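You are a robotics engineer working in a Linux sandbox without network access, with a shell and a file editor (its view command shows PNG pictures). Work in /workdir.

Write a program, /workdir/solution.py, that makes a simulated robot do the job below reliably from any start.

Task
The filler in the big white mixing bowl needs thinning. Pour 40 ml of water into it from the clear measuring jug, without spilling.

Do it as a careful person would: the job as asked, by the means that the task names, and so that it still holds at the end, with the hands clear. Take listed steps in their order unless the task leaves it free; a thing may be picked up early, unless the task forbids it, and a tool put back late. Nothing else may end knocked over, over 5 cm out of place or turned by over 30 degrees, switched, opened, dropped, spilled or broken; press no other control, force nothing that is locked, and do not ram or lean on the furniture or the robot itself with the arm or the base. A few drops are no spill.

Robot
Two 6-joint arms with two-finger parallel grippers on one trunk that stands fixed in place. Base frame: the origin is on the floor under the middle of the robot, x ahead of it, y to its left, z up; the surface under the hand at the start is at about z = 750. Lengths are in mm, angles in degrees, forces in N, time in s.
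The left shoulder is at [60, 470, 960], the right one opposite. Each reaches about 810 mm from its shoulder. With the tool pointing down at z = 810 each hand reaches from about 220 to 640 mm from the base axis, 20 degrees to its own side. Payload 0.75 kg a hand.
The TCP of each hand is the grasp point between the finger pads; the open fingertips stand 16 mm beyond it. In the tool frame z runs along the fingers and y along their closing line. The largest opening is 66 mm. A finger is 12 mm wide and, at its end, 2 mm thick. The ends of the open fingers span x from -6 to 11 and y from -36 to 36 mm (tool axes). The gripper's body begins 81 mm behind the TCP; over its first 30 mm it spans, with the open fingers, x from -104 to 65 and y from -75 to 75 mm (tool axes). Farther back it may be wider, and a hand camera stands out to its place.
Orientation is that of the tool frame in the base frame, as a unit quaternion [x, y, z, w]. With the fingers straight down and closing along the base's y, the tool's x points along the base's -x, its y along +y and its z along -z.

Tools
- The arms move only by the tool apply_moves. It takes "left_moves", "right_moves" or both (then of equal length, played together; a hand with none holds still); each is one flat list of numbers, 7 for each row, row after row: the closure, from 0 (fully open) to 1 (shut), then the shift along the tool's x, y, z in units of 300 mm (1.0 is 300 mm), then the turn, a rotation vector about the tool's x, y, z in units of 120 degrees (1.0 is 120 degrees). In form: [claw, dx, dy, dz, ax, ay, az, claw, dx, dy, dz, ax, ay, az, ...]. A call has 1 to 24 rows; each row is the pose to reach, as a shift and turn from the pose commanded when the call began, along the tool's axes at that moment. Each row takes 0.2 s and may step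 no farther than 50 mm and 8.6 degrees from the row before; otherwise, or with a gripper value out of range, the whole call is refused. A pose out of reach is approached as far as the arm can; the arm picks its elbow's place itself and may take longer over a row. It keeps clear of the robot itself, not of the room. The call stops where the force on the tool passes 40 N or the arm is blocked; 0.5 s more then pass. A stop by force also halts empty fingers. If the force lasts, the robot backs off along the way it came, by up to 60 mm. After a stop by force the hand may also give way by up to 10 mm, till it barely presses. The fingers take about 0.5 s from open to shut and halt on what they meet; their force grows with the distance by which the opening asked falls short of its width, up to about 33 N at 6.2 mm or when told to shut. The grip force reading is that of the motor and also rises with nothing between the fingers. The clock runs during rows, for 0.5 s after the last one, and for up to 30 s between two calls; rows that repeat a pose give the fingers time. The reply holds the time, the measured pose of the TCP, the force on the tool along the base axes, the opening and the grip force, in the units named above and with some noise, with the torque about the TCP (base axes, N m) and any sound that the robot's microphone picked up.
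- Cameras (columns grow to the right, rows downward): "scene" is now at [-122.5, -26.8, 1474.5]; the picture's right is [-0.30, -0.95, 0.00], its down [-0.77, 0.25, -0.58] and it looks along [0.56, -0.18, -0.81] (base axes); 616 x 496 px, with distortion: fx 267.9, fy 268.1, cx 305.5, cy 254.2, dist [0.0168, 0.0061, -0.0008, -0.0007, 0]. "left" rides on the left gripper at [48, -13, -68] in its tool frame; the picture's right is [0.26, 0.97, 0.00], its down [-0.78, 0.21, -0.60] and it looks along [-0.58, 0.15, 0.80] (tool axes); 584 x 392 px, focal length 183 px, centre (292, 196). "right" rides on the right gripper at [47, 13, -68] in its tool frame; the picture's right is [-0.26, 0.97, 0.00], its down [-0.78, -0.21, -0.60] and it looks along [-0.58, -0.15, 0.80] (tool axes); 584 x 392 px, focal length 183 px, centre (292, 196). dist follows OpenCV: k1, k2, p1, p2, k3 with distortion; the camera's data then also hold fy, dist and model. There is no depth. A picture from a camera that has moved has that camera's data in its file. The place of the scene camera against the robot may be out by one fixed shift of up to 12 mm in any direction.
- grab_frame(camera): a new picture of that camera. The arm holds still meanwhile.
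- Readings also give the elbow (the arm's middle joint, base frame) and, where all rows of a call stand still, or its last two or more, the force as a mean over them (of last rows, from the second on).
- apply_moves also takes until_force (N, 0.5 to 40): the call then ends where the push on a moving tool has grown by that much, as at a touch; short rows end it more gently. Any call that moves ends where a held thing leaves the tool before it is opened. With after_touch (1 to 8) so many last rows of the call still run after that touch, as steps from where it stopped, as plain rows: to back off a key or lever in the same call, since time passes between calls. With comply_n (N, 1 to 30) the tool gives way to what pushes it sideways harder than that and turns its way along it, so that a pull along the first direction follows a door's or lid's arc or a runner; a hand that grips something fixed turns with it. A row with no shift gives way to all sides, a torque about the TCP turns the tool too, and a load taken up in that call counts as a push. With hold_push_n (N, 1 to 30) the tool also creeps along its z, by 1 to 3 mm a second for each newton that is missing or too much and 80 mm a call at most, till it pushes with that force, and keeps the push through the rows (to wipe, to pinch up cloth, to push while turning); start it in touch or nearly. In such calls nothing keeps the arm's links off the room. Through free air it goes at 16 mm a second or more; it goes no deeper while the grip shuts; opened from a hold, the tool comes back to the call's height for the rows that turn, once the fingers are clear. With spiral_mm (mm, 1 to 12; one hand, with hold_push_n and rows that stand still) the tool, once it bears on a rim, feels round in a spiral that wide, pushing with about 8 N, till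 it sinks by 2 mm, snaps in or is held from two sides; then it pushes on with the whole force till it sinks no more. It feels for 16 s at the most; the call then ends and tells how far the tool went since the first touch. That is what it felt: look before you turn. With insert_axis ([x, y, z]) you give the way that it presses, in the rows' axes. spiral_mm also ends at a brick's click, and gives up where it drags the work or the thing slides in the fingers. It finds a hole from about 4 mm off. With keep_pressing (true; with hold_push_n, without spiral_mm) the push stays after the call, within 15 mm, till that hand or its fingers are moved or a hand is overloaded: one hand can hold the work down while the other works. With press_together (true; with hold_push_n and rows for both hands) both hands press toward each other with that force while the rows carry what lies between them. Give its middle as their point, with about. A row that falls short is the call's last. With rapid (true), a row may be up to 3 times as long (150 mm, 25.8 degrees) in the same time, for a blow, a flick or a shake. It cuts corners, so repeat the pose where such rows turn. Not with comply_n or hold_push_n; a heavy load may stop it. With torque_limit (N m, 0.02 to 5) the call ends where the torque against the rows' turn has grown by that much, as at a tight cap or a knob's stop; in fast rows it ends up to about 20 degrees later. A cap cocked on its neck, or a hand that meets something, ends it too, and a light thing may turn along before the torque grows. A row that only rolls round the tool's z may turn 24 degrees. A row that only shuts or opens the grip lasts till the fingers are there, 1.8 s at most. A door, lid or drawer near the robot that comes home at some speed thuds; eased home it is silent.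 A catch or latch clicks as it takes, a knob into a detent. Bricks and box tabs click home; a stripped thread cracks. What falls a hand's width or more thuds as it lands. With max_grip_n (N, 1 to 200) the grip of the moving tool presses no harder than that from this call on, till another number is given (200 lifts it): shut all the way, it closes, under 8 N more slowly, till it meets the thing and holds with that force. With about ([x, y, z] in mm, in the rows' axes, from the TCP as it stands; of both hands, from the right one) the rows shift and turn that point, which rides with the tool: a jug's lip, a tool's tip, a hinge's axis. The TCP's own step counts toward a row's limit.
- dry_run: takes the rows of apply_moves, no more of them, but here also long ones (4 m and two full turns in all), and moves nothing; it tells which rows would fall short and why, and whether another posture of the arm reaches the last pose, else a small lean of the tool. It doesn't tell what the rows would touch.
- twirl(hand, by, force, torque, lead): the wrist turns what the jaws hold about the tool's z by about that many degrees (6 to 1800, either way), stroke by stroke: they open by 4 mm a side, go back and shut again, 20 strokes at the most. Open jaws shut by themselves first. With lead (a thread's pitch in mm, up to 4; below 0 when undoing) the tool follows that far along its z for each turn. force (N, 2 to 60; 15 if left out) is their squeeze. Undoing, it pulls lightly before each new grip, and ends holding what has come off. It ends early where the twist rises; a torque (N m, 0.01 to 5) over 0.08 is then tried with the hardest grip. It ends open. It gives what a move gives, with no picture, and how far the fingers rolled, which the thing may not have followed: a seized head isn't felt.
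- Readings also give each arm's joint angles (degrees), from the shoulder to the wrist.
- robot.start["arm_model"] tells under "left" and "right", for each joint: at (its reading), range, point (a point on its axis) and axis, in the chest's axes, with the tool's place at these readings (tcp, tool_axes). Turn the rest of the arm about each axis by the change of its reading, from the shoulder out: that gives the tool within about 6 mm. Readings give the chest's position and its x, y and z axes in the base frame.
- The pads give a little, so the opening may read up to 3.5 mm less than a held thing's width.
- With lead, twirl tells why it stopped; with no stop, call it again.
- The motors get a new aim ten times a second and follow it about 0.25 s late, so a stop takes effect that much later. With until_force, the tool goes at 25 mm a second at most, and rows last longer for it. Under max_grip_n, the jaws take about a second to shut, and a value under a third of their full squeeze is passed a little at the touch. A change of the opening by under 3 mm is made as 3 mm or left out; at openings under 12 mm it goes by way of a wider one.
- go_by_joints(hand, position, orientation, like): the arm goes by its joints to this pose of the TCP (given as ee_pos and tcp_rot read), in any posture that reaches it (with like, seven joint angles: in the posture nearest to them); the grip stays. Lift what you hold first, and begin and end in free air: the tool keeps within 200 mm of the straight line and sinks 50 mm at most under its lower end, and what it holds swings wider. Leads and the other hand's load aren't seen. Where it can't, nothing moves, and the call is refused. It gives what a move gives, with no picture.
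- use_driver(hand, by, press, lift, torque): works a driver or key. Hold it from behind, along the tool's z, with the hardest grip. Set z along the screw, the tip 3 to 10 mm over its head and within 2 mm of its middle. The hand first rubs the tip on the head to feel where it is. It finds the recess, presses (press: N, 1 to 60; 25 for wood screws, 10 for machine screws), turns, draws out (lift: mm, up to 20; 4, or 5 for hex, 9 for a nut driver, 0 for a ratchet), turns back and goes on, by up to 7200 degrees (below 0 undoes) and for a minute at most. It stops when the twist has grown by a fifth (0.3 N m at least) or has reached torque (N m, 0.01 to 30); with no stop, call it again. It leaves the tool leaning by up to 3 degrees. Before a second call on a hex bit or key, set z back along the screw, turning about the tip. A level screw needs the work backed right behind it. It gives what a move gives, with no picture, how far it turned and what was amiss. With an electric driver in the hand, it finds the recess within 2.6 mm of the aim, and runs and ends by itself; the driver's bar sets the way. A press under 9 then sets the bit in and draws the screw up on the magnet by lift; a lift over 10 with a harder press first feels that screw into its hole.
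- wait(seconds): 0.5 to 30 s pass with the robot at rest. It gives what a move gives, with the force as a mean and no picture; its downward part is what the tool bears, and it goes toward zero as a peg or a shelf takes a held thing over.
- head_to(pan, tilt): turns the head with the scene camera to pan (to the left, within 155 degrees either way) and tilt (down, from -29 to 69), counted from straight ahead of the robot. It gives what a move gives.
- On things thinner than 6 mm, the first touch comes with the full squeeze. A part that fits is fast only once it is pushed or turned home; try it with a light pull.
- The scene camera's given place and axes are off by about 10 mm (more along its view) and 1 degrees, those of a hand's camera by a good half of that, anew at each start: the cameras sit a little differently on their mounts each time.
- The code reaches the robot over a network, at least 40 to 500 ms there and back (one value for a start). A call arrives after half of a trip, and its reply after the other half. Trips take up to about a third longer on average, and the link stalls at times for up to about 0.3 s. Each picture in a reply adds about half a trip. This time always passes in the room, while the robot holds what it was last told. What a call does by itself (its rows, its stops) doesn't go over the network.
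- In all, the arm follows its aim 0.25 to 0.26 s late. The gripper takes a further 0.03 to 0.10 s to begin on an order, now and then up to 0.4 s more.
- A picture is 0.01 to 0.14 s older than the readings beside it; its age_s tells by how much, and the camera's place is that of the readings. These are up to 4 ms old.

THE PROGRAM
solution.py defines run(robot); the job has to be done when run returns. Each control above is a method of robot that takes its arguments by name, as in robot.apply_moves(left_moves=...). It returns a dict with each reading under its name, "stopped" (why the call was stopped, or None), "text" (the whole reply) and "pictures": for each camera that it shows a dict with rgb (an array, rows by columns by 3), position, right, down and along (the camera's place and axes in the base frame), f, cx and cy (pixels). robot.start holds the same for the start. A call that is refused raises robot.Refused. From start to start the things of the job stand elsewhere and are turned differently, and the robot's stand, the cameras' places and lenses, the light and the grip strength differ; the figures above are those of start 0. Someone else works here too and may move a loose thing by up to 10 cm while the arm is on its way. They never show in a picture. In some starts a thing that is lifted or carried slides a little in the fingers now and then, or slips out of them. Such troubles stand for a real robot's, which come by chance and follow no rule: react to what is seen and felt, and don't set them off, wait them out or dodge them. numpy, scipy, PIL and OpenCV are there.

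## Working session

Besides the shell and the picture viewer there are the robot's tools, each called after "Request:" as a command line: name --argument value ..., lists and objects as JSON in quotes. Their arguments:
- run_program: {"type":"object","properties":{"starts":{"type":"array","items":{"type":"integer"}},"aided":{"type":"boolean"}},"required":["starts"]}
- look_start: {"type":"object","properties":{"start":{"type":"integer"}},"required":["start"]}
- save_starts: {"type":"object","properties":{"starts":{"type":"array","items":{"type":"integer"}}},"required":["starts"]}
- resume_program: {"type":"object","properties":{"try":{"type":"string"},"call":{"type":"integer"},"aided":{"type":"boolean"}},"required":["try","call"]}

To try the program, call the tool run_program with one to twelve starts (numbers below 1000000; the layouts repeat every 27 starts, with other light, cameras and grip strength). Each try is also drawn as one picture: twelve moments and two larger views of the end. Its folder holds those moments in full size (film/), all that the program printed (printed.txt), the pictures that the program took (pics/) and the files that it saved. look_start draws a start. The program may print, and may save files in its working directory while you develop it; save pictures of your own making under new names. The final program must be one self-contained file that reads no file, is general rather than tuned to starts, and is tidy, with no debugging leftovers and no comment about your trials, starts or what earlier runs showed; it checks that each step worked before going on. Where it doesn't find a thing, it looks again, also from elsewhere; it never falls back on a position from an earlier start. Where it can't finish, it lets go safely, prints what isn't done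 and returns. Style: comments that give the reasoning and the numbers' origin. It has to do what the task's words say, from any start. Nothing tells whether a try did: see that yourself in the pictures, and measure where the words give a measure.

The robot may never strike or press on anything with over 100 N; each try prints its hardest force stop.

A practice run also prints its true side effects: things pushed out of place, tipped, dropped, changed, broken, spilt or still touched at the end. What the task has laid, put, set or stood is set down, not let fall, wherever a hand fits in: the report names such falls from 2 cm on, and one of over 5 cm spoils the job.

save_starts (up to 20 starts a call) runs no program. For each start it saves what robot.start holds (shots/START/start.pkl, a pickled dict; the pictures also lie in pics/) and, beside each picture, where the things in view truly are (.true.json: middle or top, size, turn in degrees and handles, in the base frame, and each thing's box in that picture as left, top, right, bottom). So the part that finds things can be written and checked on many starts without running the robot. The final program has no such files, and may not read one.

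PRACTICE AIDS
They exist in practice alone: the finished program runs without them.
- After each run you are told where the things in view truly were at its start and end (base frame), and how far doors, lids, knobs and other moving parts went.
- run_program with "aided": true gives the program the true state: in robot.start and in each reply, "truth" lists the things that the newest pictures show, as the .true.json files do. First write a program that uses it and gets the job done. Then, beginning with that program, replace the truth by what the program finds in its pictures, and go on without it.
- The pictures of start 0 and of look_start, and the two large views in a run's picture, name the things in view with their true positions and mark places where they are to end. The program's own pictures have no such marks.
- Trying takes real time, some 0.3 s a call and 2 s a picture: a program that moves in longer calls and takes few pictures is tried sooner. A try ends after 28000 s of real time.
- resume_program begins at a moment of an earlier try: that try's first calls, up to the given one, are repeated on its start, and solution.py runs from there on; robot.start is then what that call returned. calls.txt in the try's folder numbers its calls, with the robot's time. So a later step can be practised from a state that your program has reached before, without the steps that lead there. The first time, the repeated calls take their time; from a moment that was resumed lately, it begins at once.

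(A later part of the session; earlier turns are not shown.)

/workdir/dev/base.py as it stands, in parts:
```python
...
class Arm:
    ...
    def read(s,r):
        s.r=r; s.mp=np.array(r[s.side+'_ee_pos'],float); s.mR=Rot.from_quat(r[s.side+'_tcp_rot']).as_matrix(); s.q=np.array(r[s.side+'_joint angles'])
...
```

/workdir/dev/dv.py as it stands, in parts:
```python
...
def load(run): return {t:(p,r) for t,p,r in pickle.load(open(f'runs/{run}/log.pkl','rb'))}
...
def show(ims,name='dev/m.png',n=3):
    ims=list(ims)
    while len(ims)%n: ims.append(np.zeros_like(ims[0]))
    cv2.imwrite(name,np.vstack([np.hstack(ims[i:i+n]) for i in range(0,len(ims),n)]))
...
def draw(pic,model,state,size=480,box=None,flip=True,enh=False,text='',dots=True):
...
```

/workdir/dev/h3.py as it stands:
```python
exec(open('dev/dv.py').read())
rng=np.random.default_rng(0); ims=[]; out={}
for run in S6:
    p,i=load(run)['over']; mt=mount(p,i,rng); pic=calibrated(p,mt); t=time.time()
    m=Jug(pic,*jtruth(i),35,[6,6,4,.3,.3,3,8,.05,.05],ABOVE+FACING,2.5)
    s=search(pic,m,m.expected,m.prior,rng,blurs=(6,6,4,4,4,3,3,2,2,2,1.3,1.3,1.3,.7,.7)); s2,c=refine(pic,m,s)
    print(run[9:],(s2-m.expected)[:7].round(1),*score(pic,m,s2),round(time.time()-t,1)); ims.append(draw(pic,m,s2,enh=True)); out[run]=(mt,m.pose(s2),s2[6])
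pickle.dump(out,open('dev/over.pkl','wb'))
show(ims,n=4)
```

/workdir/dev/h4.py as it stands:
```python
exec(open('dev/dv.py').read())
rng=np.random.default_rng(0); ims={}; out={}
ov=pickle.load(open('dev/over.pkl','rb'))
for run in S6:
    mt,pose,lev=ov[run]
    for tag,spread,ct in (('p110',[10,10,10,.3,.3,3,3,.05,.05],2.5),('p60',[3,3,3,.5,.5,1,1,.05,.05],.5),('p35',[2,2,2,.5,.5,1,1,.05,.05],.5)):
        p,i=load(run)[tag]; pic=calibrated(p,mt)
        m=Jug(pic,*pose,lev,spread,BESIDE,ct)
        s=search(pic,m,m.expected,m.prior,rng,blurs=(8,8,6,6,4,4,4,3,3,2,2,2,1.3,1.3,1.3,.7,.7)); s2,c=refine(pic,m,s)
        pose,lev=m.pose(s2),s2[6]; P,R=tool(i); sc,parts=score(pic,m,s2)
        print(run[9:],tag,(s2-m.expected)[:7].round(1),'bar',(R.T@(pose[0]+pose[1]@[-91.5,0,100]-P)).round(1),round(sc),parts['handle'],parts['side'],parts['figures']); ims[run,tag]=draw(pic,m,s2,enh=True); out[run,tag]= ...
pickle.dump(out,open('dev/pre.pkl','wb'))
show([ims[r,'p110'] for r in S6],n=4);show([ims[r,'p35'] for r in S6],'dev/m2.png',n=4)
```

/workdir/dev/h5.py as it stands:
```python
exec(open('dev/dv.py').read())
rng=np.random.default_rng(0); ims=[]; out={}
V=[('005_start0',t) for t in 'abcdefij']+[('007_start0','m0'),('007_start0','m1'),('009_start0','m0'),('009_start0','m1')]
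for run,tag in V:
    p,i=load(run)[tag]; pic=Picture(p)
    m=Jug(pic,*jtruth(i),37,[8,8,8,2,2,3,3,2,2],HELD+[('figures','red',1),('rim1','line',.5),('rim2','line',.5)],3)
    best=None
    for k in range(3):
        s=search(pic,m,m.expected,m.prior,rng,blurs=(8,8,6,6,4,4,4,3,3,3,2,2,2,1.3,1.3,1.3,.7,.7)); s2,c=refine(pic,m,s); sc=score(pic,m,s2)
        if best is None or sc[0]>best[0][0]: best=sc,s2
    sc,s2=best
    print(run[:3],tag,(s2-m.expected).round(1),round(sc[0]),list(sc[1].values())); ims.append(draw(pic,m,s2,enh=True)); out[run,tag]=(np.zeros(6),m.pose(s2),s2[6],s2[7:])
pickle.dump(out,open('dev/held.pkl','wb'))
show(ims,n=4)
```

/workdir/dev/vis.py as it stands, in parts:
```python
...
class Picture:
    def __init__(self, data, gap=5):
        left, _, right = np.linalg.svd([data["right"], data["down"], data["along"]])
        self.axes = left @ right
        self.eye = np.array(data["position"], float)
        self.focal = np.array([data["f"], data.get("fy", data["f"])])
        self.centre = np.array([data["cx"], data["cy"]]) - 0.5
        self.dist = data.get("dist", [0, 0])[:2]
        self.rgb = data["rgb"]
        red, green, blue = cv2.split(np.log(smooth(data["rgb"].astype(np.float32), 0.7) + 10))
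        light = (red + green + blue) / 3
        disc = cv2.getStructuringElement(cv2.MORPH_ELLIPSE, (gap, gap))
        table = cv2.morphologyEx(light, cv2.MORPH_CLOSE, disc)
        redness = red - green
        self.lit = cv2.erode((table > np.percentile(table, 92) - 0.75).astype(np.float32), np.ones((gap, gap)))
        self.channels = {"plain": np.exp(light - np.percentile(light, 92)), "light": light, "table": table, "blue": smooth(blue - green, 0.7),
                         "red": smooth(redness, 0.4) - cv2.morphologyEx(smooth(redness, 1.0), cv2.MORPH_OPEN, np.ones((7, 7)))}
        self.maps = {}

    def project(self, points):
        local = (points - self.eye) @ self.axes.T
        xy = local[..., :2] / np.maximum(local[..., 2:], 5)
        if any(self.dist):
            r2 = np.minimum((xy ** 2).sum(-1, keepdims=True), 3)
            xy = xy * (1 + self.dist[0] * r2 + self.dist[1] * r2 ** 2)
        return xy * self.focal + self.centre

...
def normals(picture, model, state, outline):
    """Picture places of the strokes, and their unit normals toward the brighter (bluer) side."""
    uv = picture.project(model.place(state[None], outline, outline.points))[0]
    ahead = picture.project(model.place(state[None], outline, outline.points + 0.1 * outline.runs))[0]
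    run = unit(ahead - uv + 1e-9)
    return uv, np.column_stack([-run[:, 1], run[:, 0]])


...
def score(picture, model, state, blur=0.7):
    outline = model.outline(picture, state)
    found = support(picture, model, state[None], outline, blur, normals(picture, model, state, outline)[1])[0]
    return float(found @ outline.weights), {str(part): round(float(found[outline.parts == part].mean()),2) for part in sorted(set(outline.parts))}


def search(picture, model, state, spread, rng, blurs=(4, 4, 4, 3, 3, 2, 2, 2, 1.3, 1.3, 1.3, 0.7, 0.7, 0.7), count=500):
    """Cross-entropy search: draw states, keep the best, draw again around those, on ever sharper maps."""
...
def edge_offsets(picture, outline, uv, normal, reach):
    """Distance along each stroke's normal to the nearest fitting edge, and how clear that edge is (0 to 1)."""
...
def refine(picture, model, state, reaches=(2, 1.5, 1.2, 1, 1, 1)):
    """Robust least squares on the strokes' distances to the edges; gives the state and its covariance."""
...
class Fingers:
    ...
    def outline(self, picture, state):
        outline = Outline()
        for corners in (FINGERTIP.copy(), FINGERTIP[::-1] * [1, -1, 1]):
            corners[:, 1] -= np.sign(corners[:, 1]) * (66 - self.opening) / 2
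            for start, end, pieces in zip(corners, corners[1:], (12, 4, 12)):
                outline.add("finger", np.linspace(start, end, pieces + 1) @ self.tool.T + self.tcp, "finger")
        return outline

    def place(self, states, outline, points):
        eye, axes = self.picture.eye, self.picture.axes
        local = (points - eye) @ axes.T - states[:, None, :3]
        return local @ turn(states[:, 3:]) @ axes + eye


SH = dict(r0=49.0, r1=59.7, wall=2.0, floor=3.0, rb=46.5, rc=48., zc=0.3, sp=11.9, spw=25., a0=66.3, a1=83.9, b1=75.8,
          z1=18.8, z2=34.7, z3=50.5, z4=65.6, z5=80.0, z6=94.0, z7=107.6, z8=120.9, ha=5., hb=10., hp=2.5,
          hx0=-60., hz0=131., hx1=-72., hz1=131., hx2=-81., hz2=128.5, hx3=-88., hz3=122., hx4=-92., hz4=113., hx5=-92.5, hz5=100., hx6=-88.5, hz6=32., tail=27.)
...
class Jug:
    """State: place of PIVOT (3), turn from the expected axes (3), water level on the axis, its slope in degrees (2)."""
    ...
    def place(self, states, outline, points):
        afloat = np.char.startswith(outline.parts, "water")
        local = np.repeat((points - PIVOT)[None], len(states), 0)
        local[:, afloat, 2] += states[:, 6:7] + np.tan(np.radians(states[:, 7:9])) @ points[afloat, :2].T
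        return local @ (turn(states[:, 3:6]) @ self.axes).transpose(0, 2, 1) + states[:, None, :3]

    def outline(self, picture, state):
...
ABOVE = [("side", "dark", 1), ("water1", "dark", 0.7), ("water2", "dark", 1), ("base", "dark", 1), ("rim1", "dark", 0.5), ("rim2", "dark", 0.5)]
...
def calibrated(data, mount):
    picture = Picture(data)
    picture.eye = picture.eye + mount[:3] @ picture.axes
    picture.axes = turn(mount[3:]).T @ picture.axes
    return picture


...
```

View /workdir/dev/m.png

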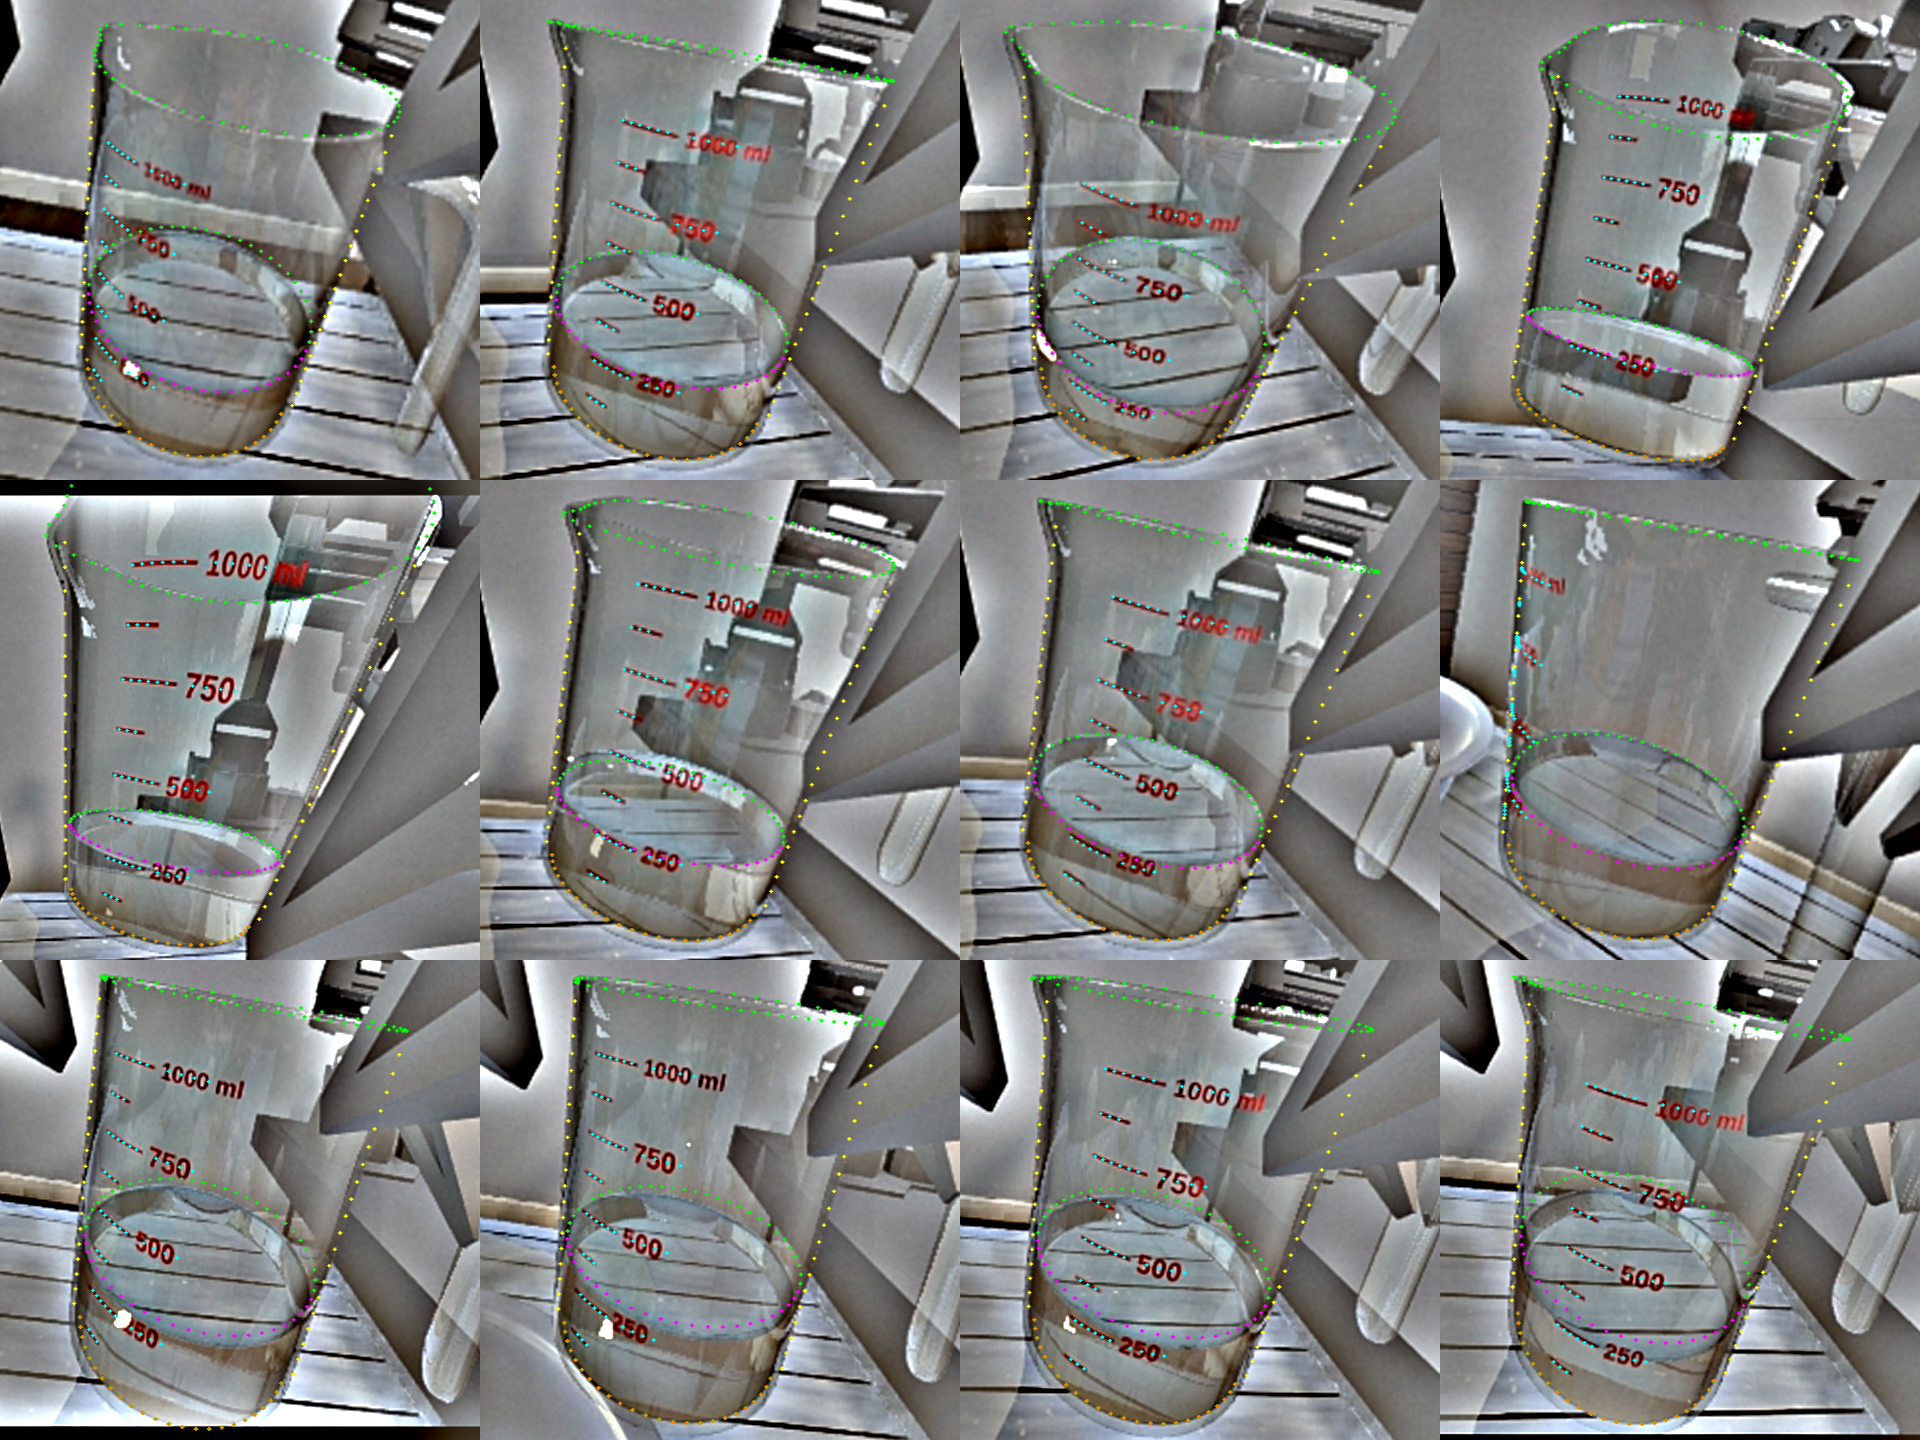

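```bash
cd /workdir; sed -i 's/"blue": smooth(blue - green, 0.7)/"blue": smooth(green - blue, 0.7)/' dev/vis.py; python dev/h5.py; python dev/h3.py >/dev/null; python dev/h4.py > /dev/null
cat > dev/h6.py <<'E'
exec(open('dev/dv.py').read())
items=[]
ALLH=[("side","line",.5),("side","dark",.5),("water1","blue",1),("water2","blue",.7),("floor","line",.5),("floor","tint",.5),("ticks","red",1.5),("rim1","line",.5),("rim2","line",.3),("base","dark",.5)]
ALLP=[("side","dark",1),("water1","line",.3),("water1","blue",.5),("water2","line",.5),("floor","line",.5),("base","dark",.5),("handle","dark",1.5),("ticks","red",1.5),("rim1","line",.3),("rim2","line",.3)]
ALLO=ABOVE+[("handle","dark",1),("ticks","red",1)]
for (run,tag),(mt,pose,lev,sl) in pickle.load(open('dev/held.pkl','rb')).items():
    pic=calibrated(load(run)[tag][0],mt); m=Jug(pic,*pose,lev,[5,5,5,3,3,3,5,3,3],ALLH); s=m.expected.copy(); s[7:]=sl; items.append([run,tag,pic,m,s])
for (run,tag),(mt,pose,lev) in pickle.load(open('dev/pre.pkl','rb')).items():
    if tag=='p35' and run[9:] not in ('4','11','21','1'): continue
    pic=calibrated(load(run)[tag][0],mt); m=Jug(pic,*pose,lev,[5,5,5,3,3,3,5,.01,.01],ALLP); items.append([run,tag,pic,m,m.expected.copy()])
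for run,(mt,pose,lev) in pickle.load(open('dev/over.pkl','rb')).items():
    pic=calibrated(load(run)['over'][0],mt); m=Jug(pic,*pose,lev,[5,5,5,3,3,3,5,.01,.01],ALLO); items.append([run,'over',pic,m,m.expected.copy()])
free={k:2. for k in 'r0 wall floor rb rc sp spw ha hb tail'.split()+[f'z{i}' for i in range(1,9)]}
free.update(r1=.2,zc=.3,hp=.5,hz0=2,hz1=2,hx2=1,hz2=1,hx3=1,hz3=1,hx4=2,hx5=2,hx6=2)
ks=list(free); S0=np.array([SH[k] for k in ks]); sg=np.array([free[k] for k in ks])
rng=np.random.default_rng(0)
for it,reach in enumerate((2,2,2,1.5,1.5,1.5,1,1,1,1)):
    H=np.diag(1/sg**2); b=-(np.array([SH[k] for k in ks])-S0)/sg**2; tot=0
    for item in items:
        run,tag,pic,m,s=item
        if it in (0,3,6):
            c=[refine(pic,m,s,(reach,reach))[0]]+[refine(pic,m,search(pic,m,s,m.prior*.3,rng,blurs=(3,3,2,2,2,1.3,1.3,1.3,.7,.7,.7),count=300),(reach,reach))[0] for _ in range(2)]
            s=max(c,key=lambda s:score(pic,m,s)[0])
        s=item[4]=refine(pic,m,s,(reach,reach))[0]; tot+=score(pic,m,s)[0]
        o=m.outline(pic,s); uv,n=normals(pic,m,s,o); off,cl=edge_offsets(pic,o,uv,n,reach)
        nud=.01*np.sqrt(np.diag(m.prior)); Js=((pic.project(m.place(s+np.diag(nud),o,o.points))-uv)*n).sum(-1).T/nud
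        Jk=[]
        for k in ks:
            SH[k]+=.05; o2=m.outline(pic,s); Jk.append(((pic.project(m.place(s[None],o2,o2.points))[0]-uv)*n).sum(1)/.05); SH[k]-=.05
        Jk=np.array(Jk).T; w=o.weights*cl/(1+(off/(.5*reach))**2)**2/.36
        A=Js.T@(w[:,None]*Js)+np.linalg.inv(m.prior); B=Js.T@(w[:,None]*Jk); Ai=np.linalg.inv(A)
        H+=Jk.T@(w[:,None]*Jk)-B.T@Ai@B; b+=Jk.T@(w*off)-B.T@Ai@(Js.T@(w*off)-np.linalg.inv(m.prior)@(s-m.expected))
    d=np.linalg.solve(H,b)*1.5
    for k,v in zip(ks,d): SH[k]+=v
    print(reach,round(tot),np.abs(d).max().round(2),flush=True)
print({k:round(float(v),2) for k,v in SH.items()}); print(dict(zip(ks,np.sqrt(np.diag(np.linalg.inv(H))).round(2).tolist())))
pickle.dump((SH,[(r,t,m.pose(s),s) for r,t,p,m,s in items]),open('dev/bundle.pkl','wb'))
lv={}
for r,t,p,m,s in items: lv.setdefault(r[4:],[]).append(f'{t}:{s[6]:.1f}')
for k,v in lv.items(): print(k,' '.join(v))
show([draw(p,m,s,enh=True,text=r[9:]+t) for r,t,p,m,s in items if t=='p110'],n=4)
E
time python dev/h6.py
```

```text
005 a [ 0.6 -2.7  0.2 -1.4  0.1  0.5 -0.3  0.9  0.5] 55 [0.44, 0.47, 0.12, 0.13, 0.32, 0.34, 0.35, 0.22]
005 b [ 0.2 -2.2 -0.2 -1.2 -0.1  0.1 -0.9 -0.4  0.1] 66 [0.43, 0.47, 0.33, 0.28, 0.24, 0.43, 0.46, 0.26]
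005 c [ 0.9 -4.1  1.5 -1.7  0.1  0.1 -0.2 -0.5  0.2] 53 [0.43, 0.41, 0.27, 0.17, 0.25, 0.4, 0.35, 0.13]
005 d [-0.7 -1.5 -2.3 -0.9 -1.6  0.8 -0.7 -0.2  0.2] 46 [0.33, 0.37, 0.22, 0.07, 0.3, 0.44, 0.0, 0.23]
005 e [-1.7 -3.1  0.1 -1.  -0.2  0.4 -1.9 -0.  -0.2] 55 [0.26, 0.4, 0.05, 0.21, 0.27, 0.56, 0.15, 0.27]
005 f [-0.9 -3.1 -0.9 -1.1 -0.1  0.  -1.4 -0.1 -0.4] 63 [0.37, 0.41, 0.31, 0.09, 0.21, 0.48, 0.49, 0.29]
005 i [ 0.8 -2.6 -1.3 -1.9 -0.3  0.3 -0.4 -0.3  0.7] 66 [0.46, 0.48, 0.31, 0.16, 0.25, 0.42, 0.47, 0.28]
005 j [-2.  -6.9  1.1 -2.4 -0.1 -0.6 -0.7  0.1  1.8] 50 [0.42, 0.42, 0.12, 0.13, 0.19, 0.18, 0.43, 0.26]
007 m0 [-0.3 -2.9 -1.3 -0.8  0.3  0.4 -0.6  0.9  0.8] 56 [0.17, 0.29, 0.2, 0.04, 0.29, 0.53, 0.44, 0.23]
007 m1 [-0.  -3.5 -2.8 -0.2  2.1  0.6 -0.8  2.7  0.9] 60 [0.24, 0.42, 0.25, 0.01, 0.3, 0.49, 0.43, 0.24]
009 m0 [ 0.8 -2.6 -1.2 -0.5  0.1  0.4 -0.9  0.3  0. ] 60 [0.23, 0.45, 0.23, 0.06, 0.28, 0.51, 0.44, 0.2]
009 m1 [ 0.7 -1.9 -1.8 -1.  -0.2  0.3 -4.5  0.6  0.4] 58 [0.37, 0.48, 0.22, 0.08, 0.31, 0.44, 0.4, 0.17]bash:  2845 Killed                     python dev/h6.py

real	2m22.217s
user	0m19.275s
sys	0m43.974s
```

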